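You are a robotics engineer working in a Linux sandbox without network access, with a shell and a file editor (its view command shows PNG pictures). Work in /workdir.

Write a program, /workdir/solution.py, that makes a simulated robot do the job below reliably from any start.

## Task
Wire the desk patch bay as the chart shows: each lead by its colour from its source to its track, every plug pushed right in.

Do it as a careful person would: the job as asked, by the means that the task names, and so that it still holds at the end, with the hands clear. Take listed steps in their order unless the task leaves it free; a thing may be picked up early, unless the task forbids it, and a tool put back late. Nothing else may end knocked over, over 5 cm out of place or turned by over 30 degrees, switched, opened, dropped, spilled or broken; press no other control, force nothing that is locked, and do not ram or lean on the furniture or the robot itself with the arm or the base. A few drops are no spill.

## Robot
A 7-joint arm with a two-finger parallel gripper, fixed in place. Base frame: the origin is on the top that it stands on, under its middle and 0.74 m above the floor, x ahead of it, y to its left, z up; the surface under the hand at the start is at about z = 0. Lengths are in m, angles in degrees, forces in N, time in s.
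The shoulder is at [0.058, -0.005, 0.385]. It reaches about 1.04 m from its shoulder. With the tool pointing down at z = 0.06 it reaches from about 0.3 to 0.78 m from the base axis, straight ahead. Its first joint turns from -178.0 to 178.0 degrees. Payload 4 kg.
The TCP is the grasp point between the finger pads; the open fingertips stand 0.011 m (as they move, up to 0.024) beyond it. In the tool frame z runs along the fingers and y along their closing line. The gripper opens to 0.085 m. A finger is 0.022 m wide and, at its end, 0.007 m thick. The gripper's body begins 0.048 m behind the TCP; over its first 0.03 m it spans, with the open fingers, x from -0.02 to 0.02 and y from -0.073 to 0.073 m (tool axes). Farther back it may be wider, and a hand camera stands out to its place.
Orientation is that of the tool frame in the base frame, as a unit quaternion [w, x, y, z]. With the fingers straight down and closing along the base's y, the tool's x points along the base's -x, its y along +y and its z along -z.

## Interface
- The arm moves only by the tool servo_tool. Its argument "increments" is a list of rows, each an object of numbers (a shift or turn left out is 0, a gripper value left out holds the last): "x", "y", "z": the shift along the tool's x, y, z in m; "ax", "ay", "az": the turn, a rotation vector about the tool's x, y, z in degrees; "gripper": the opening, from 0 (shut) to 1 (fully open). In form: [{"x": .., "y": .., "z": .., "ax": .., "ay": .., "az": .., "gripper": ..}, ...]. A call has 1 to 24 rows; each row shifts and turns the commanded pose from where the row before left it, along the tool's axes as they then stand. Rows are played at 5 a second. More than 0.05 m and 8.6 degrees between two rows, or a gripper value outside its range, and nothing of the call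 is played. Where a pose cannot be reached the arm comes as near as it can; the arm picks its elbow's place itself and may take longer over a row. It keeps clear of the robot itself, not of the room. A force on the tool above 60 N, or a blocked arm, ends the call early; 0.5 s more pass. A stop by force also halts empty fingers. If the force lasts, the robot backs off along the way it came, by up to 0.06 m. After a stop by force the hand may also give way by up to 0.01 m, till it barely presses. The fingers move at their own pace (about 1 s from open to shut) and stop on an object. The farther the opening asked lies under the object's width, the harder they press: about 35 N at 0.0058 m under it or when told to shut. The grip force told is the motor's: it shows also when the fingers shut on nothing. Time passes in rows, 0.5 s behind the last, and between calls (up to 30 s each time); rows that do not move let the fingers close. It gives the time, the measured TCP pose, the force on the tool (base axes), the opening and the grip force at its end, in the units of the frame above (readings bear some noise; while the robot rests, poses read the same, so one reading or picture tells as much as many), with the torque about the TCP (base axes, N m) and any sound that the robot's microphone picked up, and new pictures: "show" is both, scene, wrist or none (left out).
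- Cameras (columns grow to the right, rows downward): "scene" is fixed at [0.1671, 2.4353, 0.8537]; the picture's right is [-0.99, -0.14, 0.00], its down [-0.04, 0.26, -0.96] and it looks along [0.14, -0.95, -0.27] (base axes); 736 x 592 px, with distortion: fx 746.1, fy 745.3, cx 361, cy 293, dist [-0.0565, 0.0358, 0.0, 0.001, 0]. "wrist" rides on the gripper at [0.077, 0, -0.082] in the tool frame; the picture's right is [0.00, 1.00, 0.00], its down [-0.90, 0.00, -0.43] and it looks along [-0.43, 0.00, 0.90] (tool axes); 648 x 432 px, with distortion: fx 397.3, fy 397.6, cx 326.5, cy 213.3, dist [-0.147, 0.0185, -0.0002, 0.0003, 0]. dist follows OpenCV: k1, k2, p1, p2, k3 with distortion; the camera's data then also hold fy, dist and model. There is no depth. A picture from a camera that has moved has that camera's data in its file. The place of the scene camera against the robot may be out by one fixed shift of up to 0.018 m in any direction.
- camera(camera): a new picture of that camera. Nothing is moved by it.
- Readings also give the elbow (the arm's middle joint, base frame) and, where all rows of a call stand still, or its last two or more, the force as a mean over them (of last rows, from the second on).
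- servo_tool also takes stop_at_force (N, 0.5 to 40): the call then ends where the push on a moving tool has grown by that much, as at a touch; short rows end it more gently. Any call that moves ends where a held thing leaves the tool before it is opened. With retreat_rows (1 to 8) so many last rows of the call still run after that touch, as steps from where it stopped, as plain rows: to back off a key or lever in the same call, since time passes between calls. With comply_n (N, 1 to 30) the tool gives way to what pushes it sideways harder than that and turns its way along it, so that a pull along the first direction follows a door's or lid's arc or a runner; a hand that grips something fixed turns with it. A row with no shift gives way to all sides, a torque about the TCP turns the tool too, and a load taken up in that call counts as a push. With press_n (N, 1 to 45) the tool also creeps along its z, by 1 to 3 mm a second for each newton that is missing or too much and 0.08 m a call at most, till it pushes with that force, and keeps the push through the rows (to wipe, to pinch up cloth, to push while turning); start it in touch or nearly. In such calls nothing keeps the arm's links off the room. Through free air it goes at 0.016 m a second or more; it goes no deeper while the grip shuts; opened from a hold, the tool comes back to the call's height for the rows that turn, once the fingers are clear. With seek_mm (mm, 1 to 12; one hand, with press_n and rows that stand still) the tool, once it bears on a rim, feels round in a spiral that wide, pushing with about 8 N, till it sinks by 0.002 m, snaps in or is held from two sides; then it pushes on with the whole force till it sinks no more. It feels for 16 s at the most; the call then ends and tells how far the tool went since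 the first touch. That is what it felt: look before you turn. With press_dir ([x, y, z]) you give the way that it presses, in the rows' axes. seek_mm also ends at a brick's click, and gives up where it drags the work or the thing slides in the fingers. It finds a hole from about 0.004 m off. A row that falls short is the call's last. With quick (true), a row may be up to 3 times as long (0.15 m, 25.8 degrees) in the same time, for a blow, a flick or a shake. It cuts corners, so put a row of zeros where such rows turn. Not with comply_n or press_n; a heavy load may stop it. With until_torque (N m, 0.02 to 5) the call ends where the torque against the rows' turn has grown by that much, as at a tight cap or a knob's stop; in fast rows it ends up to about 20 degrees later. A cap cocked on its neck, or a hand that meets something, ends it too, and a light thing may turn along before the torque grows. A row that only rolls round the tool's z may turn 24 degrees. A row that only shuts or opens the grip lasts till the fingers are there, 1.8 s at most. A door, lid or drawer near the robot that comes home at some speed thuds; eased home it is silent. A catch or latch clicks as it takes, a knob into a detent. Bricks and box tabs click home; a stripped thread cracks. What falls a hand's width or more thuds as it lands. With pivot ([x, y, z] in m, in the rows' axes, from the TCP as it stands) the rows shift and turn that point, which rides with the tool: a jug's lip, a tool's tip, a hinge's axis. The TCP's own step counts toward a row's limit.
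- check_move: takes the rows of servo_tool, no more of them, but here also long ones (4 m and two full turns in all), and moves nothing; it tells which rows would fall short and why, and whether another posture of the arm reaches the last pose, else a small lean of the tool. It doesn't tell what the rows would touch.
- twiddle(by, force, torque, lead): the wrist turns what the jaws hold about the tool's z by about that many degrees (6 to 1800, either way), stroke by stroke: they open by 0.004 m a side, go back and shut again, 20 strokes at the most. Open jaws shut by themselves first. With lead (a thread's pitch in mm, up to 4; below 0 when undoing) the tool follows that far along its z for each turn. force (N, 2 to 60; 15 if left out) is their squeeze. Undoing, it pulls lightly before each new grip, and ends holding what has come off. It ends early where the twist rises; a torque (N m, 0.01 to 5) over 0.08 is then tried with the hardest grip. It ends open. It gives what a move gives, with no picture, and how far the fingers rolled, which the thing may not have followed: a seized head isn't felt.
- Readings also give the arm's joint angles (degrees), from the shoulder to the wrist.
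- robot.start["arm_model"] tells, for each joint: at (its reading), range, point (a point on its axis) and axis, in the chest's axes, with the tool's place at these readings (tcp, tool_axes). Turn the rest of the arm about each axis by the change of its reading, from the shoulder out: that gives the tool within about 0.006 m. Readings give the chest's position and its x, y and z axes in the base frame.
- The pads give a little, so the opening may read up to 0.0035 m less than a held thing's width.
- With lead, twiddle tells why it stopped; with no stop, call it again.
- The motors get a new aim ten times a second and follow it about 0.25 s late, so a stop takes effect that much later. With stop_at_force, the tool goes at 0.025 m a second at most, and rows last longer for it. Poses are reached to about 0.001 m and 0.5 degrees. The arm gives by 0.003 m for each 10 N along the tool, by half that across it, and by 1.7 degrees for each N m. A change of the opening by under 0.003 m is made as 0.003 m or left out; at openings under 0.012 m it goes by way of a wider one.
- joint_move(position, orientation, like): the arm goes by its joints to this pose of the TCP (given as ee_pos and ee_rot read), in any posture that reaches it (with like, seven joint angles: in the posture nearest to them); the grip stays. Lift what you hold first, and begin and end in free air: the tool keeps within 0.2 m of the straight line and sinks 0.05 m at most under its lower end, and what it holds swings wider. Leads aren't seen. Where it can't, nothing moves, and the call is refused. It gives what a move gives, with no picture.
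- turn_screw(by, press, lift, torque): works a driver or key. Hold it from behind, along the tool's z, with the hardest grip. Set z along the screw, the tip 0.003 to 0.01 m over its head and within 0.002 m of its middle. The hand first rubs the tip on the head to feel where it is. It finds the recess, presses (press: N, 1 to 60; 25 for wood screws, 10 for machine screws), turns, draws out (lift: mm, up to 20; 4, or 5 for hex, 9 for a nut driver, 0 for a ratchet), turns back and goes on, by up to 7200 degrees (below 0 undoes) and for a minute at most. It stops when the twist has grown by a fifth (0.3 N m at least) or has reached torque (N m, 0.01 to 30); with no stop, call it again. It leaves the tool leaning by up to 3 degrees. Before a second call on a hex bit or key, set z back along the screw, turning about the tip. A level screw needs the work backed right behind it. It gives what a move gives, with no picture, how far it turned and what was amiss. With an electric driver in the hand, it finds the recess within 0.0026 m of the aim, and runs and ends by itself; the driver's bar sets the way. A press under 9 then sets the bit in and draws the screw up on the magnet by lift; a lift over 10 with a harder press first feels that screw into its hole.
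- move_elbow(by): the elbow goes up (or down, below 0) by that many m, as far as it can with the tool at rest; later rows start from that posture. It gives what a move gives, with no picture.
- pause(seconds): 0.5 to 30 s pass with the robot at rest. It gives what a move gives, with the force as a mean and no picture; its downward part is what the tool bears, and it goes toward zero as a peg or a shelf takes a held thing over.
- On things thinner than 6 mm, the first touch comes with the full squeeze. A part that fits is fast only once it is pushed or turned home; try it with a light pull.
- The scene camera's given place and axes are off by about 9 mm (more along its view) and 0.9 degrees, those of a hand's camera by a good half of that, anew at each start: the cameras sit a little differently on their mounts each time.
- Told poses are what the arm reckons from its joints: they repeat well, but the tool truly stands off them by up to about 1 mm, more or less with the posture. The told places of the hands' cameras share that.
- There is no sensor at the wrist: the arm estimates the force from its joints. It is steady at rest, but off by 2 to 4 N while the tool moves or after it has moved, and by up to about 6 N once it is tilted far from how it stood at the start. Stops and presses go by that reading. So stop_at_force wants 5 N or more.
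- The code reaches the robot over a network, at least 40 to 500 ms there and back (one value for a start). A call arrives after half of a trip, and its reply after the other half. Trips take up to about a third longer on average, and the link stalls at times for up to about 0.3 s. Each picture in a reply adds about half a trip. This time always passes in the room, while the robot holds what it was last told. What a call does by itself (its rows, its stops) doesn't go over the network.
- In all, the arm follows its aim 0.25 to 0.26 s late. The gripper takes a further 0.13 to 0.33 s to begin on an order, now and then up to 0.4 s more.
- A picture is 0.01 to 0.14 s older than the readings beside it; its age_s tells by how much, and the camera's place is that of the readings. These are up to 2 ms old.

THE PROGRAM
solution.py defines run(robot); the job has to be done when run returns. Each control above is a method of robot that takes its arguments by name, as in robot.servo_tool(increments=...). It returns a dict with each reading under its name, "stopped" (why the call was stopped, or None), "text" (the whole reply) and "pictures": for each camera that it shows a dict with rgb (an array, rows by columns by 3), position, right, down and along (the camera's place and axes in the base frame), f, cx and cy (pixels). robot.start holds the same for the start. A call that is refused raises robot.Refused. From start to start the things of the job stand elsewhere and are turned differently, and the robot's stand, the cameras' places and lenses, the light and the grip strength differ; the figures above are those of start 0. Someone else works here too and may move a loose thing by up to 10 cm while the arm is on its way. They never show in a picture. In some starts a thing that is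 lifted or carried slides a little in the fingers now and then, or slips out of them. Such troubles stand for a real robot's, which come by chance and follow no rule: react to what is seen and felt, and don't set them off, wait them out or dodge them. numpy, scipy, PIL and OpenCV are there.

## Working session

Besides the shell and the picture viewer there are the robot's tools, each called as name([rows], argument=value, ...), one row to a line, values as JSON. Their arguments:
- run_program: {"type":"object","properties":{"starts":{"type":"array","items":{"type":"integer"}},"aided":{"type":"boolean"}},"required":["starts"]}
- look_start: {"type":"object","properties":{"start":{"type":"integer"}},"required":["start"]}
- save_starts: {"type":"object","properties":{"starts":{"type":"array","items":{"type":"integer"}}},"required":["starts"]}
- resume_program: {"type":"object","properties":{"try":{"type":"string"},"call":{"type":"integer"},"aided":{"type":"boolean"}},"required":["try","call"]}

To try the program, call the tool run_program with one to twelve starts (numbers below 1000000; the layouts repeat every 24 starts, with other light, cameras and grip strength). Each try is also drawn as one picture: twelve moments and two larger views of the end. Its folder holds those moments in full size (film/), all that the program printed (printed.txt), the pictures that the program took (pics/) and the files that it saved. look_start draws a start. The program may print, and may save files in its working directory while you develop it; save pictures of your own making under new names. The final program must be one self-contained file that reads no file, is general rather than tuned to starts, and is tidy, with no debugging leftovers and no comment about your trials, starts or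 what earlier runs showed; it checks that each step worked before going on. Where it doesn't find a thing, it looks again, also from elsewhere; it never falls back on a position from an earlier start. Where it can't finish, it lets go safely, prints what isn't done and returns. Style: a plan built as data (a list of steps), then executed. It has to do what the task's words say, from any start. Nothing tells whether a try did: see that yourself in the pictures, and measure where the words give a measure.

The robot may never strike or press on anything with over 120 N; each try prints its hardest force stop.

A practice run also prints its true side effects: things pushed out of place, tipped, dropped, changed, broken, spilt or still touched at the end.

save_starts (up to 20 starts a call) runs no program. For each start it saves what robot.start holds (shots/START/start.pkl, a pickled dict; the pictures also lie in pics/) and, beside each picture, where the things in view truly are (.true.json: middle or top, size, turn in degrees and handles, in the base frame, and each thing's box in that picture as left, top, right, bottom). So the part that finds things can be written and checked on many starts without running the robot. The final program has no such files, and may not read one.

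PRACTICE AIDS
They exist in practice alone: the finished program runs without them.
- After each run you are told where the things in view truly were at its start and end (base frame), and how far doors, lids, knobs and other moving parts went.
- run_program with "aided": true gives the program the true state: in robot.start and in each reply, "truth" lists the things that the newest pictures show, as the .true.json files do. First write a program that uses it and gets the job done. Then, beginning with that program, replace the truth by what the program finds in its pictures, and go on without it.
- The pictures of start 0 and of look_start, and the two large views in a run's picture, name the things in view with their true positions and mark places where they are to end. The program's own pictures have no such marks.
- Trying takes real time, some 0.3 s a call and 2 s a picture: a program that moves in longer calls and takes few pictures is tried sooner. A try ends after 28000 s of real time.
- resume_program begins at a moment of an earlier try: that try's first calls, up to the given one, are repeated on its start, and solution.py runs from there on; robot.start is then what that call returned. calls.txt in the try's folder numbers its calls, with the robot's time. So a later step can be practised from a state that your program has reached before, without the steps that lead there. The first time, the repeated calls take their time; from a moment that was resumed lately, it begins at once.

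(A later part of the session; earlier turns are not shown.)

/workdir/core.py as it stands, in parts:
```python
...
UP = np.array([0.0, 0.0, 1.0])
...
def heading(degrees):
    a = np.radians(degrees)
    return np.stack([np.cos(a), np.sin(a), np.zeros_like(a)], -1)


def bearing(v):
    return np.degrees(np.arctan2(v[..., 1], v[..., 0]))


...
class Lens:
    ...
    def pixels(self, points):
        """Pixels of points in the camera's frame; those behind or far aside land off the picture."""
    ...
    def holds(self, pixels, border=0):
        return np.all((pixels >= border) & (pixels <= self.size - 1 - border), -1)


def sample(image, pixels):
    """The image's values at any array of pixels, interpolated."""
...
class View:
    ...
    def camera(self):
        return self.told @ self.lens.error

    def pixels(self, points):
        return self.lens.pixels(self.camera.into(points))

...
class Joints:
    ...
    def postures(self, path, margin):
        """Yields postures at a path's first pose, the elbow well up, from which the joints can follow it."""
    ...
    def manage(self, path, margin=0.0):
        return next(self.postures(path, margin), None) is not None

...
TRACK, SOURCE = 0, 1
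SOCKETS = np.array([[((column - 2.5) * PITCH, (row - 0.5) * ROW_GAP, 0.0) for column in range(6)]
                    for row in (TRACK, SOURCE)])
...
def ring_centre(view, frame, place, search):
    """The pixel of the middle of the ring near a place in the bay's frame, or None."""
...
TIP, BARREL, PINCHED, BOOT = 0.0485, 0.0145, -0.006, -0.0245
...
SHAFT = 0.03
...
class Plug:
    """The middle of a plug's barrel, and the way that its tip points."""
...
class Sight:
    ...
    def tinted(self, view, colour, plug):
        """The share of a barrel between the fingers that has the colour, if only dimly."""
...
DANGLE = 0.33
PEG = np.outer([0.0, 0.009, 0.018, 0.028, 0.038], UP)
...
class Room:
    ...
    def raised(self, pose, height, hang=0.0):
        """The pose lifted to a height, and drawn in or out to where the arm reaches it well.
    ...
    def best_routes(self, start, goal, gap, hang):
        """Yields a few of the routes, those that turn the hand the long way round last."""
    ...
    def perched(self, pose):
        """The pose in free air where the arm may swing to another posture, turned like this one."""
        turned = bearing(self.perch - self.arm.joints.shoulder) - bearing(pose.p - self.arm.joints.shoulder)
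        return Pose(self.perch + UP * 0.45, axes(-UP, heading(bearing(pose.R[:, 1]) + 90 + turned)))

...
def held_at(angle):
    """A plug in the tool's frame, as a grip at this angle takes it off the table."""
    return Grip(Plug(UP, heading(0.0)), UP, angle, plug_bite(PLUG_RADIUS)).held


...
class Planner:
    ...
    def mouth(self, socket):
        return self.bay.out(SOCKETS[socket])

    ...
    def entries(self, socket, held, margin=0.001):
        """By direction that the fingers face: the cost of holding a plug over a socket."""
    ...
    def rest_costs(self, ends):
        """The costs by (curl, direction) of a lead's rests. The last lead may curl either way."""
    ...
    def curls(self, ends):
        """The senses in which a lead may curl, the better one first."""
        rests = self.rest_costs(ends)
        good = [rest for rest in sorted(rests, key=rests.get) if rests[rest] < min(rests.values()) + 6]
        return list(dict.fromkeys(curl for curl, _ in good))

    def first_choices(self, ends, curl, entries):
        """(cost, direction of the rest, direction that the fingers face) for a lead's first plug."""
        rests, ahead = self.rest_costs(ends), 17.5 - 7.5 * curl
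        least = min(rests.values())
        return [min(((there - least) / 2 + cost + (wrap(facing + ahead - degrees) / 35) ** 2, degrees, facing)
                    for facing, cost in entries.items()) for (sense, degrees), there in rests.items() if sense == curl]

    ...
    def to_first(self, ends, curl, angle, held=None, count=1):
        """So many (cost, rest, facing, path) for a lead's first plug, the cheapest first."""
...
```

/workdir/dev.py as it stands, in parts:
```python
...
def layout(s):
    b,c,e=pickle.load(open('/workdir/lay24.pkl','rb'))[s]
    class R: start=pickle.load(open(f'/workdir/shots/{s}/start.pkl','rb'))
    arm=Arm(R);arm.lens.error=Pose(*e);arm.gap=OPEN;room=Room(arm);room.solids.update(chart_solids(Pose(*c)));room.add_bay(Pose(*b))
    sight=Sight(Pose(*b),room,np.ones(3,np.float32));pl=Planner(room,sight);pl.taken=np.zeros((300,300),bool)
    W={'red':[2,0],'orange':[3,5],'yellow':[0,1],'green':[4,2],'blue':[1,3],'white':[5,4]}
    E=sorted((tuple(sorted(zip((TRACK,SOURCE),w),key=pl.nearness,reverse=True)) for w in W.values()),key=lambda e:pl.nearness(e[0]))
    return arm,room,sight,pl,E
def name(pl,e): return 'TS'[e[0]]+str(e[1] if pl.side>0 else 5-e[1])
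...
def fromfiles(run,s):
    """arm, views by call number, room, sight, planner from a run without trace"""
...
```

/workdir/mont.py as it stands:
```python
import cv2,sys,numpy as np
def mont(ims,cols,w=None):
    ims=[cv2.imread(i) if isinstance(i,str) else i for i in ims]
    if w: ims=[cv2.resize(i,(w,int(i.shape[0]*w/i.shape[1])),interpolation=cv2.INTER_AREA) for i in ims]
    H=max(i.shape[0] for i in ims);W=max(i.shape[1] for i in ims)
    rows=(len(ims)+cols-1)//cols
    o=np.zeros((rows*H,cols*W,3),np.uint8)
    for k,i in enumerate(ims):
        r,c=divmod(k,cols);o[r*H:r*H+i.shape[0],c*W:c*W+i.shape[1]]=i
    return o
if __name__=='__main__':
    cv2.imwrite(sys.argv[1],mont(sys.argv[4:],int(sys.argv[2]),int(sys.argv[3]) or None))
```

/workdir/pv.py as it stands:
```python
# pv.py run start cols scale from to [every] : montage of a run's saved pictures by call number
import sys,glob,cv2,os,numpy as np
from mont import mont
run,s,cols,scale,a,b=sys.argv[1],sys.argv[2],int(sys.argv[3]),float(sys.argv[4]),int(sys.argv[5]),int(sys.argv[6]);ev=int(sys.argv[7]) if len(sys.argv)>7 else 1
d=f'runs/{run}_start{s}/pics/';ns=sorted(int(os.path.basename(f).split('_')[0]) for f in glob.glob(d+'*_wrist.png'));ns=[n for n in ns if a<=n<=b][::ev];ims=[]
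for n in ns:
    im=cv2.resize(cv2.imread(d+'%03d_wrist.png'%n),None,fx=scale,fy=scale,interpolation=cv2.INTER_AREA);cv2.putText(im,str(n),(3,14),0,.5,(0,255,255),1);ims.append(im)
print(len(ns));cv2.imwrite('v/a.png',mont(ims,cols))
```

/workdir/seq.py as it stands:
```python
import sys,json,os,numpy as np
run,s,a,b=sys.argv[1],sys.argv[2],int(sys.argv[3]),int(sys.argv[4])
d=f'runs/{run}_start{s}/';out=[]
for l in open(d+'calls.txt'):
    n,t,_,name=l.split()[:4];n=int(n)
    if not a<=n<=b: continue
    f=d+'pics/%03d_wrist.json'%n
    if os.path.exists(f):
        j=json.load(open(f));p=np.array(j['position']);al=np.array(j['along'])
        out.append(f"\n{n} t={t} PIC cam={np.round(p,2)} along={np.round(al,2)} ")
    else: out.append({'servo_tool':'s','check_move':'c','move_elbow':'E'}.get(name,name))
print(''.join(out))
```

View /workdir/runs/058_start71/film.png

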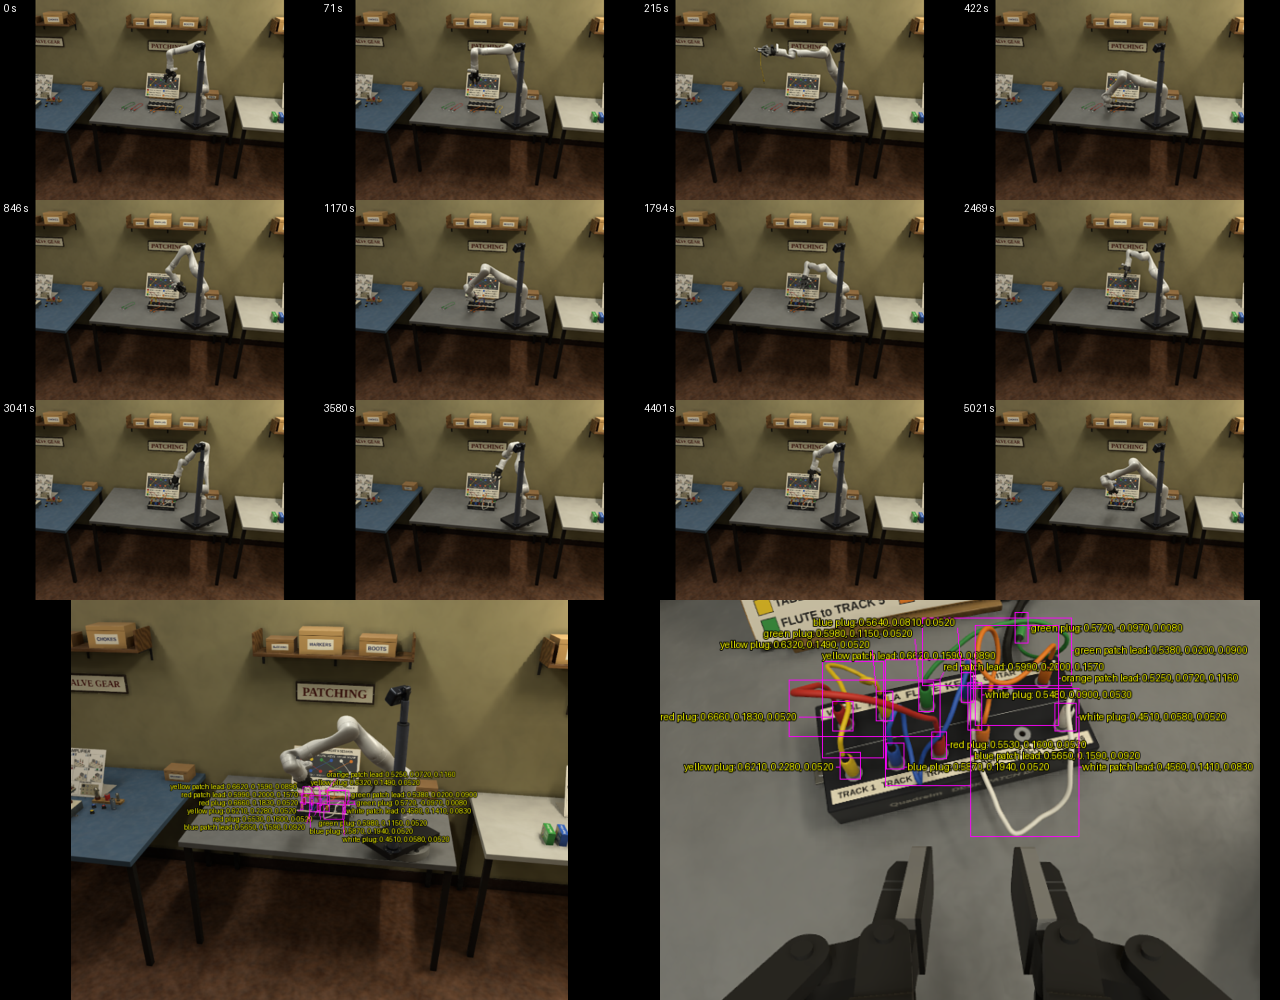

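View /workdir/runs/058_start59/film.png

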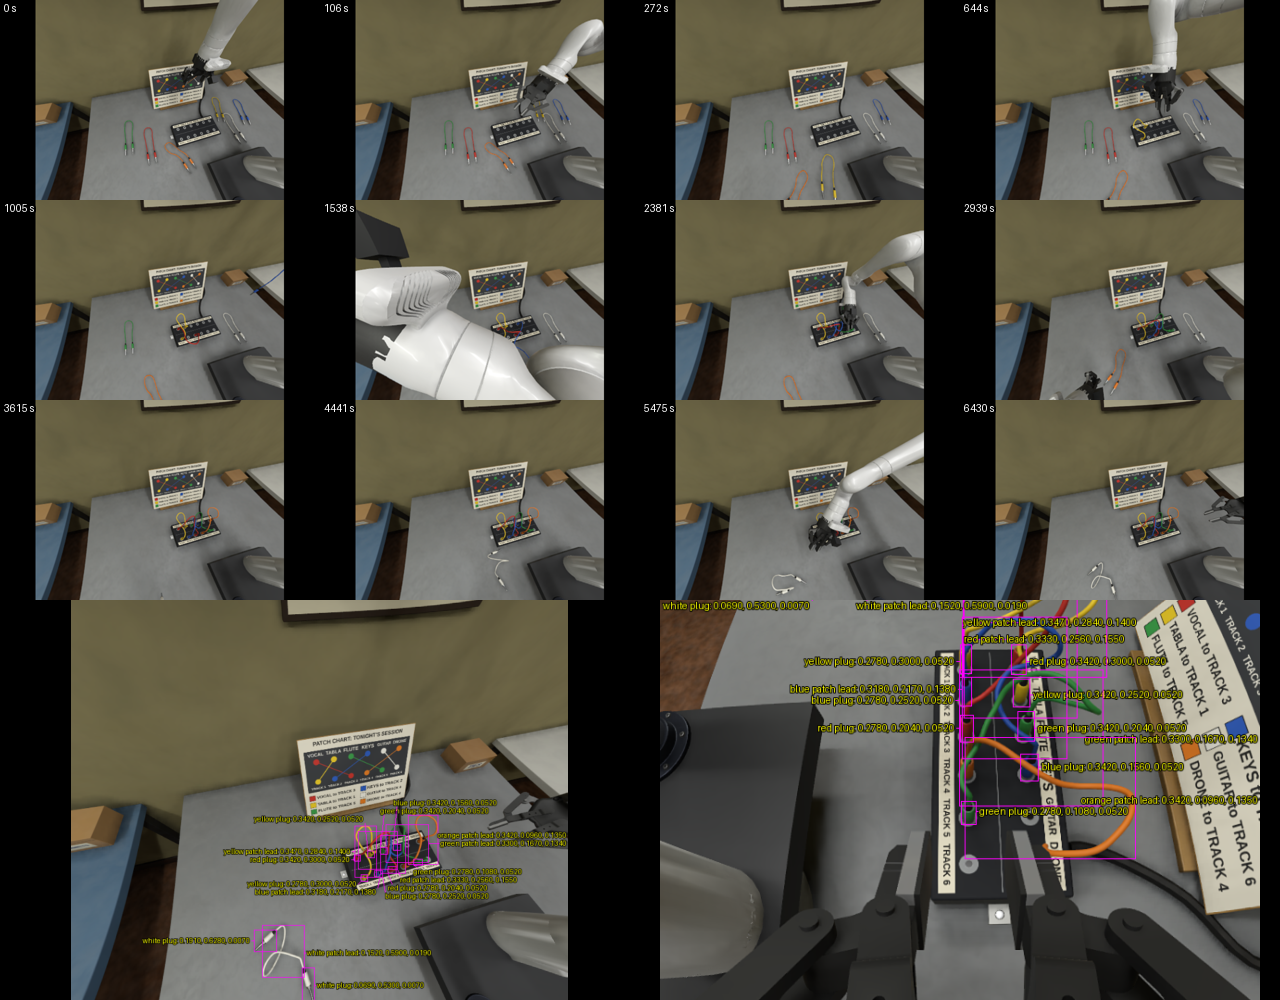

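```bash
cd /workdir && python3 seq.py 058 71 1050 1420 | cut -c1-150; head -3 runs/058_start71/calls.txt
```

```text
s
1051 t=2198.1 PIC cam=[ 0.56 -0.09  0.16] along=[-0.41  0.72 -0.56] ssscssssss
1062 t=2216.5 PIC cam=[ 0.55 -0.09  0.12] along=[-0.4   0.72 -0.57] sscsssssss
1073 t=2235.9 PIC cam=[ 0.55 -0.08  0.14] along=[-0.41  0.72 -0.56] joint_movejoint_movejoint_movejoint_movecss
1081 t=2246.3 PIC cam=[ 0.53 -0.12  0.34] along=[-0.01  0.81 -0.59] joint_movesssssssssssss
1096 t=2287.4 PIC cam=[0.46 0.15 0.45] along=[ 0.16  0.15 -0.98] sssss
1102 t=2299.7 PIC cam=[0.26 0.15 0.34] along=[ 0.7   0.15 -0.7 ] ssc
1106 t=2308.6 PIC cam=[0.43 0.31 0.4 ] along=[ 0.18 -0.32 -0.93] ss
1109 t=2312.6 PIC cam=[0.25 0.27 0.26] along=[ 0.17 -0.32 -0.93] ssss
1114 t=2319.8 PIC cam=[0.38 0.16 0.38] along=[ 0.09 -0.07 -0.99] sEsEsssEssssss
1129 t=2347.4 PIC cam=[0.29 0.18 0.14] along=[ 0.66 -0.3  -0.69] s
1131 t=2351.2 PIC cam=[0.31 0.17 0.1 ] along=[ 0.58 -0.27 -0.76] ssssssssssssssssss
1150 t=2381.6 PIC cam=[0.22 0.25 0.26] along=[ 0.54 -0.31 -0.78] EsEsEssssjoint_movejoint_movejoint_movessssscsscsscs
1176 t=2432.7 PIC cam=[0.37 0.1  0.31] along=[ 0.3  -0.   -0.95] sc
1179 t=2437.7 PIC cam=[0.4  0.17 0.2 ] along=[ 0.04 -0.07 -1.  ] s
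1181 t=2469.3 PIC cam=[0.39 0.18 0.15] along=[ 0.04 -0.08 -1.  ] sscs
1186 t=2477.8 PIC cam=[0.4  0.17 0.17] along=[ 0.04 -0.07 -1.  ] csscss
1193 t=2508.2 PIC cam=[0.43 0.22 0.09] along=[ 0.7  -0.71 -0.06] sss
1197 t=2514.4 PIC cam=[0.43 0.22 0.08] along=[ 0.7  -0.71 -0.02] sssssssscs
1208 t=2534.2 PIC cam=[0.43 0.22 0.04] along=[ 0.7  -0.71 -0.04] ssssssssss
1219 t=2567.3 PIC cam=[0.43 0.22 0.07] along=[ 0.7  -0.71 -0.04] ssEssssssssssssssssssss
1243 t=2608.9 PIC cam=[0.3  0.29 0.34] along=[ 0.7  -0.4  -0.59] ss
1246 t=2612.7 PIC cam=[0.47 0.19 0.45] along=[ 0.28 -0.16 -0.95] sss
1250 t=2617.8 PIC cam=[0.53 0.34 0.4 ] along=[ 0.01 -0.62 -0.78] ss
1253 t=2621.9 PIC cam=[0.69 0.06 0.4 ] along=[-0.5   0.11 -0.86] ssc
1257 t=2629.6 PIC cam=[0.63 0.19 0.45] along=[-0.44  0.07 -0.9 ] sc
1260 t=2634.6 PIC cam=[ 0.38 -0.07  0.32] along=[-0.49  0.11 -0.86] sc
1263 t=2641.9 PIC cam=[ 0.35 -0.23  0.26] along=[-0.48  0.53 -0.7 ] sc
1266 t=2646.9 PIC cam=[ 0.13 -0.25  0.32] along=[ 0.14  0.46 -0.87] sjoint_movecss
1272 t=2655.7 PIC cam=[ 0.25 -0.04  0.19] along=[-0.06  0.47 -0.88] s
1274 t=2660.3 PIC cam=[ 0.25 -0.01  0.15] along=[-0.06  0.42 -0.9 ] cssc
1279 t=2672.6 PIC cam=[ 0.25 -0.01  0.2 ] along=[-0.04  0.4  -0.91] Esscsscs
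1288 t=2687.6 PIC cam=[0.39 0.4  0.43] along=[-0.63 -0.28 -0.72] csE
1292 t=2696.7 PIC cam=[ 0.39 -0.06  0.13] along=[ 0.4   0.84 -0.38] s
1294 t=2728.1 PIC cam=[ 0.39 -0.06  0.13] along=[ 0.4   0.84 -0.37] ssc
1298 t=2745.2 PIC cam=[ 0.39 -0.06  0.13] along=[ 0.39  0.84 -0.38] ssssssscss
1309 t=2767.0 PIC cam=[ 0.39 -0.06  0.08] along=[ 0.4   0.84 -0.36] ssscsscssc
1320 t=2796.3 PIC cam=[ 0.4  -0.05  0.11] along=[ 0.4   0.84 -0.37] ssssss
1327 t=2808.9 PIC cam=[ 0.39 -0.08  0.34] along=[ 0.4   0.7  -0.59] ss
1330 t=2814.9 PIC cam=[0.53 0.09 0.45] along=[-0.01  0.32 -0.95] ss
1333 t=2822.1 PIC cam=[ 0.66 -0.08  0.34] along=[-0.41  0.69 -0.6 ] Es
1336 t=2829.8 PIC cam=[0.72 0.15 0.4 ] along=[-0.62 -0.   -0.78] ss
1339 t=2835.9 PIC cam=[0.46 0.28 0.35] along=[-0.41 -0.01 -0.91] ss
1342 t=2840.1 PIC cam=[0.32 0.36 0.35] along=[-0.02 -0.19 -0.98] css
1346 t=2857.0 PIC cam=[0.37 0.37 0.47] along=[ 0.02 -0.26 -0.96] ss
1349 t=2863.2 PIC cam=[0.56 0.33 0.35] along=[-0.15 -0.27 -0.95] cs
1352 t=2867.7 PIC cam=[0.56 0.23 0.41] along=[ 0.15  0.46 -0.88] ssss
1357 t=2881.1 PIC cam=[0.45 0.12 0.41] along=[-0.62 -0.24 -0.75] cs
1360 t=2885.8 PIC cam=[0.54 0.2  0.47] along=[ 0.02 -0.27 -0.96] ss
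1363 t=2891.4 PIC cam=[0.57 0.25 0.36] along=[-0.17  0.01 -0.98] sscs
1368 t=2900.6 PIC cam=[0.54 0.4  0.32] along=[ 0.01 -0.62 -0.78] cs
1371 t=2904.4 PIC cam=[0.38 0.27 0.38] along=[ 0.33 -0.31 -0.89] cssc
1376 t=2914.0 PIC cam=[0.6  0.3  0.13] along=[-0.63 -0.54 -0.55] s
1378 t=2915.8 PIC cam=[0.59 0.28 0.08] along=[-0.64 -0.54 -0.55] sscsscsscssc
1391 t=2939.1 PIC cam=[0.2  0.37 0.21] along=[ 0.41 -0.69 -0.59] ss
1394 t=2943.4 PIC cam=[0.3  0.32 0.35] along=[ 0.11 -0.36 -0.93] ssc
1398 t=2949.5 PIC cam=[0.31 0.21 0.2 ] along=[-0.28  0.32 -0.91] s
1400 t=2951.7 PIC cam=[0.29 0.23 0.15] along=[-0.26  0.31 -0.92] sscs
1405 t=2960.8 PIC cam=[0.31 0.22 0.18] along=[-0.28  0.33 -0.9 ] joint_movecsscssc
1414 t=2975.6 PIC cam=[ 0.62 -0.02  0.15] along=[-0.62  0.53 -0.58] s
1416 t=2977.5 PIC cam=[ 0.62 -0.02  0.15] along=[-0.63  0.54 -0.56] sssc
1 1.7 s servo_tool
2 2.0 s check_move
3 4.1 s servo_tool
```

```bash
cd /workdir && python3 seq.py 058 71 1420 1560 | cut -c1-150 | head -50; python3 pv.py 058 71 6 0.42 1346 1475
```

```text
csscsscssscsscsscss
1439 t=3046.0 PIC cam=[0.42 0.01 0.27] along=[-0.48  0.62 -0.62] ss
1442 t=3056.1 PIC cam=[0.47 0.23 0.33] along=[-0.63 -0.01 -0.78] ss
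1445 t=3061.9 PIC cam=[0.62 0.23 0.47] along=[-0.48 -0.01 -0.87] ss
1448 t=3065.6 PIC cam=[0.7  0.3  0.47] along=[-0.15  0.34 -0.93] sc
1451 t=3069.4 PIC cam=[0.45 0.12 0.41] along=[-0.62 -0.24 -0.75] sE
1454 t=3078.1 PIC cam=[0.54 0.2  0.47] along=[ 0.02 -0.26 -0.97] ss
1457 t=3083.4 PIC cam=[0.71 0.3  0.47] along=[ 0.19 -0.01 -0.98] sc
1460 t=3087.8 PIC cam=[0.68 0.24 0.37] along=[-0.18 -0.   -0.98] sc
1463 t=3092.1 PIC cam=[0.76 0.09 0.32] along=[-0.39  0.44 -0.81] sc
1466 t=3096.9 PIC cam=[ 0.63 -0.05  0.41] along=[-0.63 -0.23 -0.74] sc
1469 t=3101.1 PIC cam=[ 0.6  -0.02  0.39] along=[-0.27  0.25 -0.93] sscssc
1476 t=3115.2 PIC cam=[ 0.62 -0.01  0.4 ] along=[-0.39  0.45 -0.8 ] sc
1479 t=3121.2 PIC cam=[0.59 0.15 0.45] along=[-0.32 -0.01 -0.95] ss
1482 t=3129.8 PIC cam=[0.37 0.24 0.4 ] along=[ 0.29 -0.3  -0.91] scs
1486 t=3136.0 PIC cam=[0.53 0.34 0.4 ] along=[-0.15 -0.5  -0.85] sc
1489 t=3141.2 PIC cam=[0.45 0.4  0.47] along=[-0.15 -0.35 -0.92] ss
1492 t=3145.4 PIC cam=[0.53 0.47 0.47] along=[ 0.19 -0.01 -0.98] ssc
1496 t=3151.9 PIC cam=[0.34 0.23 0.41] along=[-0.41 -0.42 -0.81] sc
1499 t=3157.9 PIC cam=[0.48 0.29 0.41] along=[ 0.14 -0.47 -0.87] sc
1502 t=3162.0 PIC cam=[0.59 0.3  0.41] along=[ 0.44 -0.01 -0.9 ] Ess
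1506 t=3167.6 PIC cam=[0.52 0.05 0.41] along=[-0.42 -0.42 -0.81] ss
1509 t=3207.9 PIC cam=[0.55 0.07 0.41] along=[-0.11  0.05 -0.99] ss
1512 t=3215.9 PIC cam=[ 0.54 -0.06  0.32] along=[-0.11  0.58 -0.81] sss
1516 t=3226.9 PIC cam=[0.41 0.19 0.46] along=[ 0.17 -0.1  -0.98] ss
1519 t=3233.2 PIC cam=[0.59 0.24 0.46] along=[-0.31 -0.22 -0.93] sc
1522 t=3239.7 PIC cam=[0.59 0.3  0.2 ] along=[-0.63 -0.55 -0.55] s
1524 t=3242.4 PIC cam=[0.58 0.27 0.16] along=[-0.63 -0.55 -0.55] ssscEsscssssss
1539 t=3271.7 PIC cam=[0.41 0.34 0.26] along=[ 0.01 -0.63 -0.78] ss
1542 t=3278.0 PIC cam=[0.34 0.23 0.29] along=[ 0.27 -0.27 -0.92] sc
1545 t=3283.4 PIC cam=[0.48 0.27 0.5 ] along=[ 0.   -0.22 -0.98] scs
1549 t=3289.4 PIC cam=[0.55 0.1  0.41] along=[ 0.03 -0.17 -0.98] cs
1552 t=3295.8 PIC cam=[0.54 0.24 0.31] along=[ 0.   -0.63 -0.78] cs
1555 t=3300.8 PIC cam=[0.42 0.18 0.36] along=[ 0.54 -0.31 -0.78] csscs
28
```

View /workdir/v/a.png

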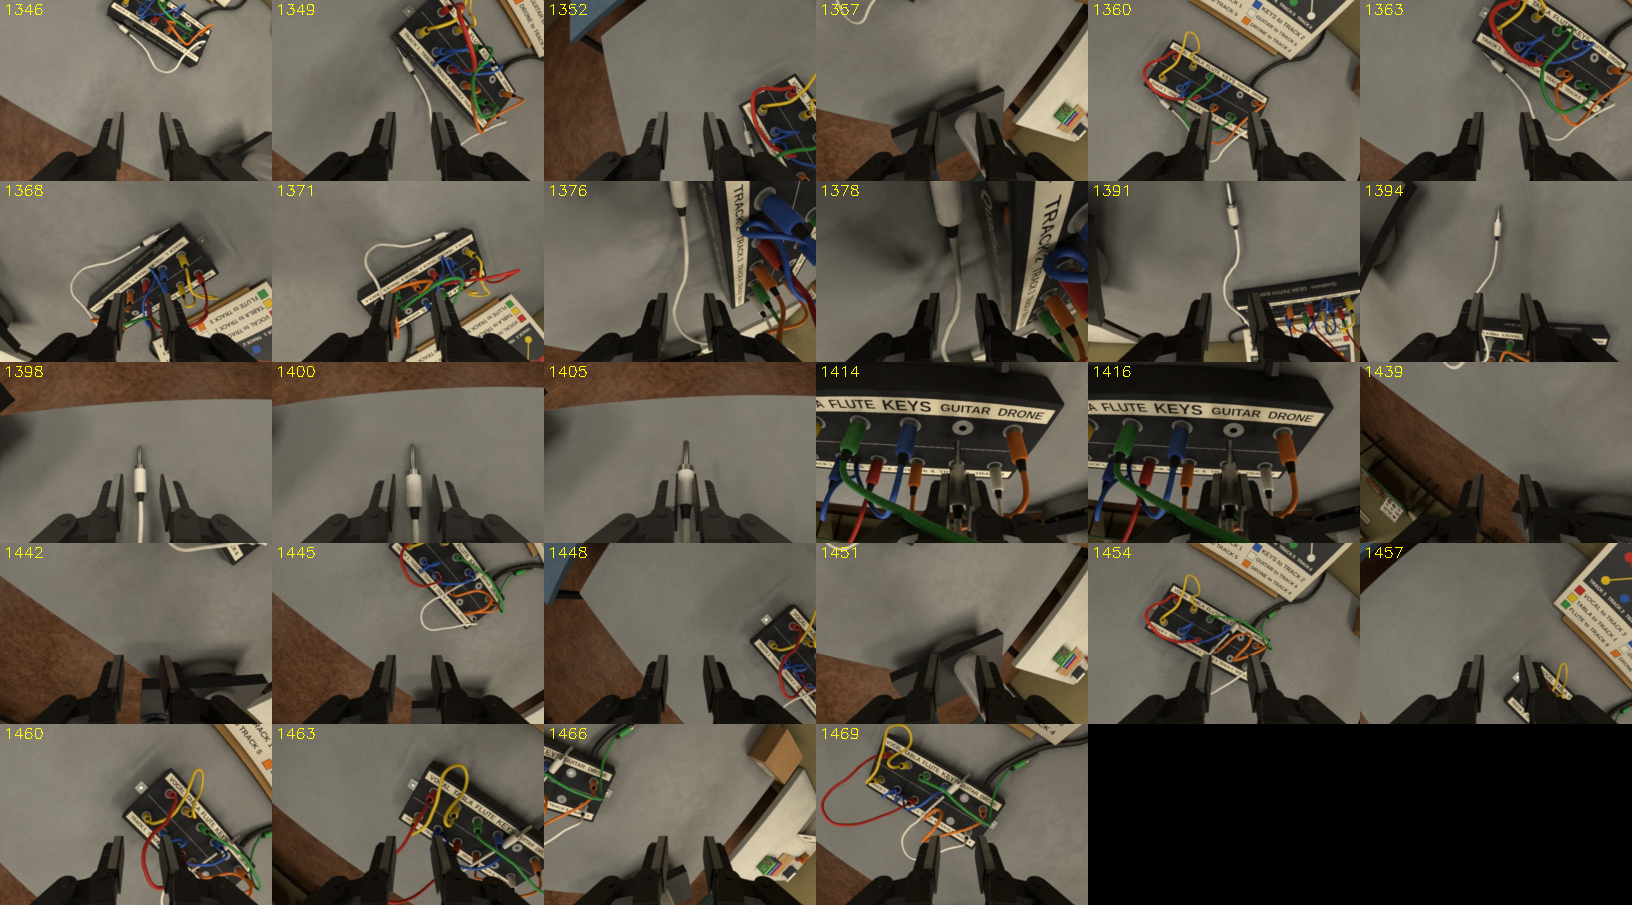

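```bash
cd /workdir; for d in runs/049_* runs/050_* runs/053_* runs/057_* runs/058_*; do [ -f $d/calls.txt ] && echo -n "$(basename $d) $(tail -1 $d/calls.txt | cut -d' ' -f1-2) $(grep -c 'Not done' $d/printed.txt); "; done; echo; python3 seq.py 058 59 1900 2330 | cut -c1-170 | awk 'length>75'; grep -n "def ring_centre" -A32 src/c_bay.py; sed -n 1,60p src/e_sight.py
```

```text
049_start48 1544 2711.4 0; 049_start49 1520 2783.5 0; 049_start50 1198 2790.2 0; 049_start51 1222 2446.3 0; 049_start52 1472 2638.3 0; 049_start53 1493 3226.7 0; 050_start54 1261 2316.4 0; 050_start55 2495 5500.2 1; 050_start56 1449 2791.5 0; 050_start57 1332 2426.9 0; 050_start58 1177 2130.7 0; 050_start60 3138 6247.9 1; 053_start61 1492 2816.7 1; 053_start62 1361 2737.7 0; 053_start63 2232 5042.7 1; 053_start64 1252 2720.9 0; 053_start65 1350 3138.2 0; 053_start66 1354 2505.3 0; 057_start60 462 748.5 0; 057_start61 609 1043.0 1; 057_start63 432 785.2 0; 058_start59 3360 6430.1 2; 058_start67 1863 3821.3 0; 058_start68 1417 2844.1 0; 058_start69 1542 2893.4 0; 058_start70 1338 2542.5 0; 058_start71 2365 5020.3 1; 
1912 t=3519.1 PIC cam=[ 0.4  -0.02  0.21] along=[-0.53 -0.48 -0.7 ] joint_movec
1930 t=3570.0 PIC cam=[ 0.23 -0.1   0.2 ] along=[-0.44 -0.01 -0.9 ] scsscsscEsscssjoint_movejoint_movejoint_movecsEssssssssjoint_movecsjoint_movesssssss
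2033 t=3797.4 PIC cam=[0.05 0.49 0.07] along=[-0.64 -0.55 -0.54] csscsscssjoint_movecssssssssss
2055 t=3858.2 PIC cam=[0.21 0.35 0.2 ] along=[-0.4   0.7  -0.59] sjoint_move
2073 t=3896.5 PIC cam=[0.01 0.59 0.2 ] along=[-0.39 -0.08 -0.92] csscsscsscsscsssscss
2098 t=3931.0 PIC cam=[0.34 0.18 0.44] along=[-0.07 -0.1  -0.99] sjoint_movecssssssss
2119 t=3999.3 PIC cam=[0.14 0.56 0.29] along=[-0.01 -0.29 -0.96] joint_movejoint_moves
2136 t=4035.2 PIC cam=[0.11 0.46 0.2 ] along=[ 0.15 -0.2  -0.97] scsscssscsscsscsscss
2177 t=4139.5 PIC cam=[0.16 0.37 0.36] along=[-0.11  0.17 -0.98] joint_movec
2180 t=4149.3 PIC cam=[-0.04  0.48  0.36] along=[ 0.44 -0.11 -0.89] ssjoint_movejoint_move
2192 t=4171.8 PIC cam=[0.05 0.48 0.19] along=[ 0.39 -0.29 -0.87] Esssscsscssscssjoint_movejoint_movecsscssjoint_movecs
2219 t=4207.8 PIC cam=[0.37 0.02 0.4 ] along=[-0.18  0.32 -0.93] joint_movec
2247 t=4277.0 PIC cam=[0.04 0.53 0.36] along=[ 0.33 -0.31 -0.89] joint_movejoint_move
2252 t=4282.9 PIC cam=[0.14 0.5  0.15] along=[-0.02  0.47 -0.88] csjoint_moves
2257 t=4299.1 PIC cam=[0.14 0.52 0.2 ] along=[-0.    0.41 -0.91] sssssscssssEssssscssc
2317 t=4394.0 PIC cam=[0.38 0.34 0.44] along=[-0.51 -0.41 -0.75] sjoint_move
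2323 t=4402.6 PIC cam=[0.14 0.52 0.31] along=[-0.31 -0.54 -0.78] joint_movec
53:def ring_centre(view, frame, place, search):
54-    """The pixel of the middle of the ring near a place in the bay's frame, or None."""
55-    ticks = np.arange(-search - 0.013, search + 0.0131, 0.0005)
56-    spot = Pose(frame.out(place), frame.R)
57-    pixels = view.pixels(level_grid(spot, ticks, ticks))
58-    patch = np.log(sample(view.grey, pixels) + 10)
59-    radii = np.hypot(*np.mgrid[-24:25, -24:25]) * 0.0005
60-    template = ((radii < RING) & (radii > 0.002)).astype(np.float32)
61-    match = cv2.matchTemplate(patch, template, cv2.TM_CCOEFF_NORMED)
62-    _, quality, _, (i, j) = cv2.minMaxLoc(match)
63-    if not quality > 0.55:
64-        return None
65-    centre = np.array([ticks[i + 24], ticks[j + 24], 0.0])
66-    spokes = heading(np.arange(0.0, 360.0, 10.0))
67-    reach = np.arange(0.0058, 0.0136, 0.0002)
68-    for _ in range(2):
69-        pixels = view.pixels(spot.out(centre + spokes[:, None] * reach[:, None]))
70-        profile = sample(view.grey, pixels)
71-        inner, outer = profile[:, :6].mean(1), profile[:, -6:].mean(1)
72-        share = (profile - outer[:, None]) / np.maximum(inner - outer, 1)[:, None]
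73-        radius = reach[0] + 0.0002 * np.clip(share, 0, 1).sum(1)
74-        good = (inner > 1.4 * outer + 3) & view.lens.holds(pixels).all(1)
75-        terms = np.column_stack([spokes[:, :2], np.ones(len(spokes))])
76-        for limit in (0.001, 0.0005, 0.0004):
77-            if good.sum() < 24:
78-                return None
79-            fit = np.linalg.lstsq(terms[good], radius[good], rcond=None)[0]
80-            good &= np.abs(terms @ fit - radius) < limit
81-        centre[:2] += fit[:2]
82-    return view.pixels(spot.out(centre)) if abs(fit[2] - RING) < 0.001 else None
83-
84-
85-def calibrate(lens, views, frame):

# ---------------------------------------------------------------- plugs and cables in pictures

# Distances along a plug, from the middle of its barrel toward its tip.
TIP, BARREL, PINCHED, BOOT = 0.0485, 0.0145, -0.006, -0.0245
PLUG_RADIUS, SHAFT_RADIUS, CABLE_RADIUS = 0.0065, 0.0032, 0.0025
SHAFT = 0.03
# How far from a plug's middle the pieces of its cable are.
ALONG_CABLE = np.arange(1, 24) * 0.01 - BOOT
# Points round the barrel of a plug that is home, from its socket's mouth.
STANDING = np.array([heading(degrees) * PLUG_RADIUS + UP * z
                     for degrees in range(0, 360, 45) for z in (0.0, TIP + BARREL - SHAFT)])


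class Plug:
    """The middle of a plug's barrel, and the way that its tip points."""

    def __init__(self, middle, way, score=1.0):
        self.middle, self.way, self.score = np.asarray(middle, float), unit(way), score

    def at(self, along):
        return self.middle + np.multiply.outer(along, self.way)

    def moved(self, pose):
        return Plug(pose.out(self.middle), pose.R @ self.way, self.score)

    def skewed(self, degrees):
        """The plug as fingers that shut on it askew will turn it."""
        way = turn(UP, degrees) @ self.way
        return Plug(self.at(-0.004) + 0.004 * way, way, self.score)


def table_grey(views, bay):
    """The table's colour round the bay: the measure for white and for brightness."""
    grid = level_grid(bay, np.arange(-0.4, 0.4, 0.01), np.arange(-0.2, 0.15, 0.01), -BAY_HEIGHT)
    rgb = np.concatenate([sample(view.rgb, view.pixels(grid))[view.lens.holds(view.pixels(grid))]
                          for view in views])
    value = rgb.max(1)
    return np.median(rgb[value > 0.6 * np.percentile(value, 75)], 0).astype(np.float32)


class Sight:
    """Finds plugs and cables by their colour in any number of views."""

    # Spots of a plug's outline, as (along, across).
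    INSIDE = list(itertools.product((-0.012, -0.006, 0.0, 0.006, 0.0125), (-0.005, 0.0, 0.005)))
    BESIDE = list(itertools.product((-0.01, 0.0, 0.01), (-0.0083, 0.0083)))
    AHEAD = [(0.0175, -0.003), (0.0175, 0.003), (0.027, -0.005), (0.027, 0.005)]
    ON_BOOT = [(-0.018, -0.0015), (-0.018, 0.0015), (-0.021, 0.0)]
    ON_CABLE = list(itertools.product((-0.029, -0.036), (-0.0025, 0.0, 0.0025)))
    SPOTS = np.array(INSIDE + BESIDE + AHEAD + ON_BOOT + ON_CABLE)
    PARTS = np.cumsum([len(INSIDE), len(BESIDE), len(AHEAD), len(ON_BOOT)])

    def __init__(self, bay, room, grey):
        self.bay, self.solids, self.pegs, self.grey = bay, room.solids, room.pegs, grey
        self.random = np.random.default_rng(0)
        rise = np.linspace(-1, 1, 160)
        self.ways = heading(np.arange(160) * 137.5) * np.sqrt(1 - rise ** 2)[:, None] + np.outer(rise, UP)

    def shadow(self, view, things):
```

```bash
cd /workdir && cat > t94.py <<'EOF'
from dev import *
arm,room,sight,pl,E=layout(11)
for e in E[:-1]:
    for s in e: room.pegs[s]=pl.mouth(s)+PEG
e=E[-1];print(name(pl,e[0]),name(pl,e[1]),pl.mouth(e[0]));t=time.time()
print({k:round(v) for k,v in pl.entries(e[0],held_at(40)).items() if v<30})
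print({k:round(v) for k,v in pl.entries(e[1],held_at(40)).items() if v<30})
print({k:round(v) for k,v in pl.rest_costs(e).items()},time.time()-t,flush=True)
for curl in pl.curls(e):
  for a in (30,40,50):
    P=pl.to_first(e,curl,a,None,16);print(curl,a,len(P),[(round(p[0]),round(bearing(p[2])),int(pl.joints.manage([*p[3],p[3][-1]+UP*-.04]))) for p in P[:8]],time.time()-t,flush=True)
EOF
timeout 70 python3 t94.py
```

```text
T5 S4 [0.2792 0.059  0.045 ]
{180: 0, 185: 0, 190: 0, 195: 0, 200: 0, 205: 0, 210: 1, 240: 1, 245: 1, 250: 1, 255: 1, 260: 2, 265: 2, 270: 2, 275: 2, 280: 1, 285: 0, 290: 1, 295: 1}
{175: 3, 180: 2, 185: 3, 245: 1, 250: 1, 255: 0, 260: 0, 265: 0, 270: 0, 275: 0, 280: 0, 285: 0, 290: 1, 295: 1}
{(1, 245): 35, (1, 235): 35, (1, 255): 35, (1, 265): 36, (1, 275): 36, (1, 225): 36, (-1, 278): 37, (-1, 268): 37, (-1, 288): 37, (-1, 258): 38, (1, 345): 10, (1, 0): 10, (1, 15): 10, (1, 30): 9, (1, 45): 9, (1, 60): 9} 18.228243827819824
1 30 0 [] 19.82175636291504
1 40 4 [(4, -155, 1), (4, -155, 1), (13, -155, 1), (14, -155, 1)] 21.580472469329834
1 50 4 [(14, -180, 1), (14, -180, 1), (17, -180, 1), (18, -180, 1)] 23.241875648498535
```

```bash
cd /workdir && cat > t95.py <<'EOF'
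from dev import *
W={'red':[2,0],'orange':[3,5],'yellow':[0,1],'green':[4,2],'blue':[1,3],'white':[5,4]}
for s,lo in ((71,1439),(59,1900),(68,1400),(69,1525)):
    arm,view,ns,room,sight,pl=fromfiles('058',s);res={};n=0
    for k in [k for k in ns if k>=lo][:170]:
        v=view(k)
        if v.camera.p[2]<.25 or np.linalg.norm(v.camera.p-pl.bay.p)>.5: continue
        n+=1
        for c,e in W.items():
            for so in zip((TRACK,SOURCE),e):
                m=pl.mouth(so)
                if not v.lens.holds(v.pixels(m[None]))[0]: continue
                px=ring_centre(v,pl.bay,SOCKETS[so],0.003)
                if px is None: continue
                ring=sample(v.grey,v.pixels(m+0.0062*heading(np.arange(0.,360,30))));ring2=sample(v.grey,v.pixels(m+0.0075*heading(np.arange(0.,360,30))))
                res.setdefault(c+'TS'[so[0]]+str(so[1]),[]).append((round(float(sight.tinted(v,c,Plug(m+UP*(TIP-SHAFT),-UP))),1),round(float(ring.min()/np.median(ring2)),1)))
    print(s,n,flush=True)
    for k,r in res.items(): print('  ',k,len(r),r[:14],flush=True)
EOF
cat > t96.py <<'EOF'
from dev import *
arm,room,sight,pl,E=layout(11)
for e in E[:-1]:
    for s in e: room.pegs[s]=pl.mouth(s)+PEG
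e=E[-1];t=time.time();J=pl.joints
rc={(1, 345): 10, (1, 0): 10, (1, 15): 10, (1, 30): 9, (1, 45): 9, (1, 60): 9};pl.rest_costs=lambda e:rc
print(pl.first_choices(e,1,pl.entries(e[0],held_at(40))))
for a in (35,40,45):
  for c,rest,f,path in pl.to_first(e,1,None,held_at(a),16)[:4]:
    goal=path[0];then=[*path[1:],path[-1]+UP*-.04];o=[]
    for perch in (room.raised(goal,.42,DANGLE),room.perched(goal)):
        R=list(room.best_routes(perch,goal,.013,DANGLE));o.append((len(R),[[np.round(q).astype(int).tolist() for q in J.postures([perch,*r,*then],0.)] for r in R[:2]]))
    print(a,round(c),rest.middle.round(2),goal.p.round(2),goal.R[:,2].round(2),[np.round(q).astype(int).tolist() for q in J.postures(path,0.)],o,round(time.time()-t),flush=True)
EOF
(timeout 60 python3 t95.py > o1.txt 2>&1 &); timeout 45 python3 t96.py; sleep 8; cat o1.txt; sed -n 1376,1392p runs/058_start71/calls.txt | cut -c1-100
```

```text
[(np.float64(2.707303697036055), 345, 295), (np.float64(3.8705690031585043), 0, 295), (np.float64(5.401181248056464), 15, 295), (np.float64(6.799140431729932), 30, 295), (np.float64(9.064446554178913), 45, 295), (np.float64(11.6970996154034), 60, 295)]
35 5 [ 0.48 -0.06  0.01] [ 0.56 -0.07  0.38] [ 0.49  0.1  -0.87] [[-16, 11, 0, 108, -23, 36, -47]] [(6, [[], []]), (4, [[[76, 21, -22, 73, 8, 87, -77]], []])] 3
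35 6 [ 0.48 -0.06  0.01] [ 0.54 -0.05  0.37] [ 0.64  0.02 -0.77] [[-12, 6, 0, 122, -33, 16, -60], [-12, 6, 0, 122, 147, -16, 120]] [(6, [[], []]), (3, [[], []])] 5
35 7 [ 0.48 -0.06  0.01] [ 0.53 -0.04  0.37] [ 0.74 -0.14 -0.66] [[1, 4, 0, 133, 122, 11, 116], [1, 4, 0, 133, -58, -11, -64]] [(6, [[], []]), (2, [[], []])] 7
40 4 [ 0.22 -0.17  0.01] [ 0.23 -0.24  0.38] [-0.08  0.15 -0.99] [[-1, 16, 69, 105, 166, -79, 102]] [(6, [[[-17, 19, 53, 88, 165, -80, 99]], [[-17, 19, 53, 88, 165, -80, 99]]]), (0, [])] 9
40 4 [ 0.22 -0.17  0.01] [ 0.23 -0.24  0.38] [-0.08  0.15 -0.99] [[-1, 16, 69, 105, 166, -79, 102]] [(6, [[[-17, 19, 53, 88, 165, -80, 99]], [[-17, 19, 53, 88, 165, -80, 99]]]), (0, [])] 10
40 13 [ 0.48 -0.06  0.01] [ 0.54 -0.06  0.37] [ 0.65  0.1  -0.76] [[-17, 7, 0, 122, -53, 22, -37]] [(6, [[], []]), (3, [[], []])] 12
40 14 [ 0.48 -0.06  0.01] [ 0.54 -0.06  0.37] [ 0.65  0.1  -0.76] [[-17, 7, 0, 122, -53, 22, -37]] [(6, [[], []]), (3, [[], []])] 13
71 150
   greenT4 111 [(0.0, 1.0), (0.0, 0.9), (0.0, 0.6), (0.0, 1.0), (0.0, 1.0), (0.0, 1.0), (0.0, 1.0), (0.0, 1.0), (0.0, 1.0), (0.0, 1.0), (0.0, 0.8), (0.0, 1.0), (0.0, 1.0), (0.0, 1.0)]
   blueS3 5 [(1.0, 0.6), (1.0, 0.6), (0.9, 0.6), (0.9, 0.5), (0.9, 0.5)]
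   whiteS4 107 [(0.9, 1.0), (0.7, 0.8), (1.0, 0.3), (1.0, 0.9), (1.0, 1.0), (1.0, 0.9), (1.0, 0.9), (1.0, 1.0), (0.9, 0.8), (0.5, 0.8), (1.0, 1.0), (1.0, 1.0), (1.0, 1.0), (1.0, 1.0)]
   yellowT0 11 [(1.0, 0.9), (1.0, 0.8), (1.0, 0.5), (1.0, 0.6), (1.0, 0.6), (1.0, 0.6), (1.0, 0.6), (1.0, 0.8), (1.0, 0.4), (0.5, 0.6), (1.0, 0.7)]
   yellowS1 52 [(1.0, 0.2), (1.0, 0.6), (1.0, 0.7), (1.0, 0.6), (1.0, 0.2), (1.0, 0.8), (1.0, 0.2), (1.0, 0.7), (1.0, 0.7), (1.0, 0.6), (1.0, 0.7), (1.0, 0.7), (1.0, 0.6), (1.0, 0.7)]
   greenS2 17 [(1.0, 0.3), (1.0, 0.5), (1.0, 0.5), (1.0, 0.3), (1.0, 0.6), (1.0, 0.5), (1.0, 0.5), (1.0, 0.4), (1.0, 0.3), (1.0, 0.2), (1.0, 0.5), (1.0, 0.4), (1.0, 0.4), (1.0, 0.3)]
   orangeS5 30 [(1.0, 0.7), (1.0, 0.6), (1.0, 0.6), (1.0, 0.7), (1.0, 0.2), (1.0, 0.7), (1.0, 0.7), (1.0, 0.7), (1.0, 0.7), (1.0, 0.7), (1.0, 0.7), (1.0, 0.6), (1.0, 0.8), (0.7, 0.8)]
   redT2 8 [(1.0, 0.7), (1.0, 0.5), (1.0, 0.5), (1.0, 0.7), (1.0, 0.7), (0.9, 0.7), (1.0, 0.6), (1.0, 0.7)]
   whiteT5 39 [(1.0, 0.5), (1.0, 0.6), (1.0, 0.7), (1.0, 0.5), (1.0, 0.5), (1.0, 0.6), (1.0, 0.6), (0.9, 0.5), (1.0, 0.6), (0.9, 0.5), (1.0, 0.7), (1.0, 0.6), (1.0, 0.6), (1.0, 0.6)]
   redS0 3 [(1.0, 0.6), (1.0, 0.5), (0.8, 0.5)]
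   blueT1 4 [(1.0, 0.6), (1.0, 0.6), (1.0, 0.7), (1.0, 0.7)]
   orangeT3 3 [(1.0, 0.6), (1.0, 0.7), (1.0, 0.6)]
59 94
   redT2 3 [(1.0, 0.6), (1.0, 0.5), (1.0, 0.6)]
   blueT1 8 [(1.0, 0.7), (1.0, 0.5), (1.0, 0.6), (1.0, 0.6), (1.0, 0.5), (1.0, 0.6), (1.0, 0.7), (1.0, 0.5)]
   whiteT5 39 [(1.0, 1.0), (1.0, 1.0), (1.0, 0.4), (1.0, 0.9), (0.9, 0.8), (1.0, 0.9), (1.0, 0.6), (1.0, 0.6), (1.0, 1.0), (0.8, 0.8), (1.0, 0.7), (1.0, 0.9), (1.0, 0.7), (1.0, 0.9)]
   whiteS4 32 [(1.0, 0.9), (1.0, 0.4), (0.8, 0.9), (1.0, 0.9), (0.7, 0.7), (1.0, 0.5), (1.0, 0.6), (0.8, 0.9), (0.8, 0.8), (0.5, 0.7), (1.0, 0.5), (1.0, 0.8), (1.0, 1.0), (1.0, 0.9)]
   yellowS1 6 [(1.0, 0.6), (1.0, 0.8), (0.9, 0.8), (0.8, 0.6), (0.8, 0.4), (1.0, 0.7)]
   greenS2 6 [(1.0, 0.7), (1.0, 0.9), (1.0, 0.7), (1.0, 0.8), (1.0, 0.7), (1.0, 0.7)]
   redS0 10 [(1.0, 0.5), (1.0, 0.6), (1.0, 0.7), (1.0, 0.7), (0.7, 0.6), (1.0, 0.4), (1.0, 0.5), (1.0, 0.6), (1.0, 0.9), (1.0, 0.5)]
   yellowT0 8 [(1.0, 0.7), (0.5, 0.7), (0.7, 0.4), (0.7, 0.5), (1.0, 0.7), (1.0, 0.7), (1.0, 0.9), (1.0, 0.7)]
   blueS3 7 [(1.0, 0.7), (0.7, 0.8), (1.0, 0.8), (1.0, 0.7), (0.7, 0.7), (0.7, 0.4), (0.7, 0.7)]
   orangeT3 3 [(1.0, 0.7), (1.0, 0.7), (0.9, 0.8)]
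   orangeS5 2 [(1.0, 0.8), (1.0, 0.8)]
68 6
   yellowT0 1 [(1.0, 0.6)]
   yellowS1 4 [(0.0, 1.0), (0.0, 0.7), (1.0, 0.6), (1.0, 0.8)]
   greenS2 1 [(1.0, 0.6)]
   blueS3 1 [(1.0, 0.6)]
   orangeS5 2 [(0.9, 0.8), (1.0, 0.6)]
   greenT4 2 [(1.0, 0.6), (1.0, 0.6)]
   orangeT3 1 [(1.0, 0.8)]
69 10
   yellowS1 8 [(0.0, 1.0), (0.0, 0.9), (0.0, 1.0), (0.0, 0.4), (0.0, 0.4), (0.0, 0.4), (1.0, 0.5), (1.0, 0.6)]
   orangeT3 3 [(0.2, 0.6), (0.8, 0.7), (0.0, 0.6)]
   greenS2 2 [(1.0, 0.3), (1.0, 0.6)]
   blueS3 3 [(1.0, 0.2), (1.0, 0.4), (1.0, 0.4)]
   whiteT5 3 [(1.0, 0.5), (1.0, 0.6), (1.0, 0.4)]
   whiteS4 5 [(1.0, 0.6), (1.0, 0.5), (1.0, 0.5), (1.0, 0.3), (0.6, 0.3)]
   redS0 1 [(1.0, 0.6)]
   greenT4 3 [(1.0, 0.5), (1.0, 0.5), (1.0, 0.4)]
   yellowT0 2 [(1.0, 0.4), (1.0, 0.6)]
   redT2 1 [(1.0, 0.4)]
   blueT1 1 [(1.0, 0.5)]
1376 2914.0 s servo_tool
1377 2915.0 s servo_tool
1378 2915.8 s check_move
1379 2918.8 s servo_tool
1380 2919.8 s servo_tool
1381 2921.2 s check_move
1382 2923.2 s servo_tool
1383 2924.2 s servo_tool
1384 2925.8 s check_move
1385 2928.8 s servo_tool
1386 2929.9 s servo_tool
1387 2930.9 s check_move
1388 2933.9 s servo_tool
1389 2934.9 s servo_tool
1390 2936.2 s check_move
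1391 2939.1 s servo_tool
1392 2940.1 s servo_tool
```

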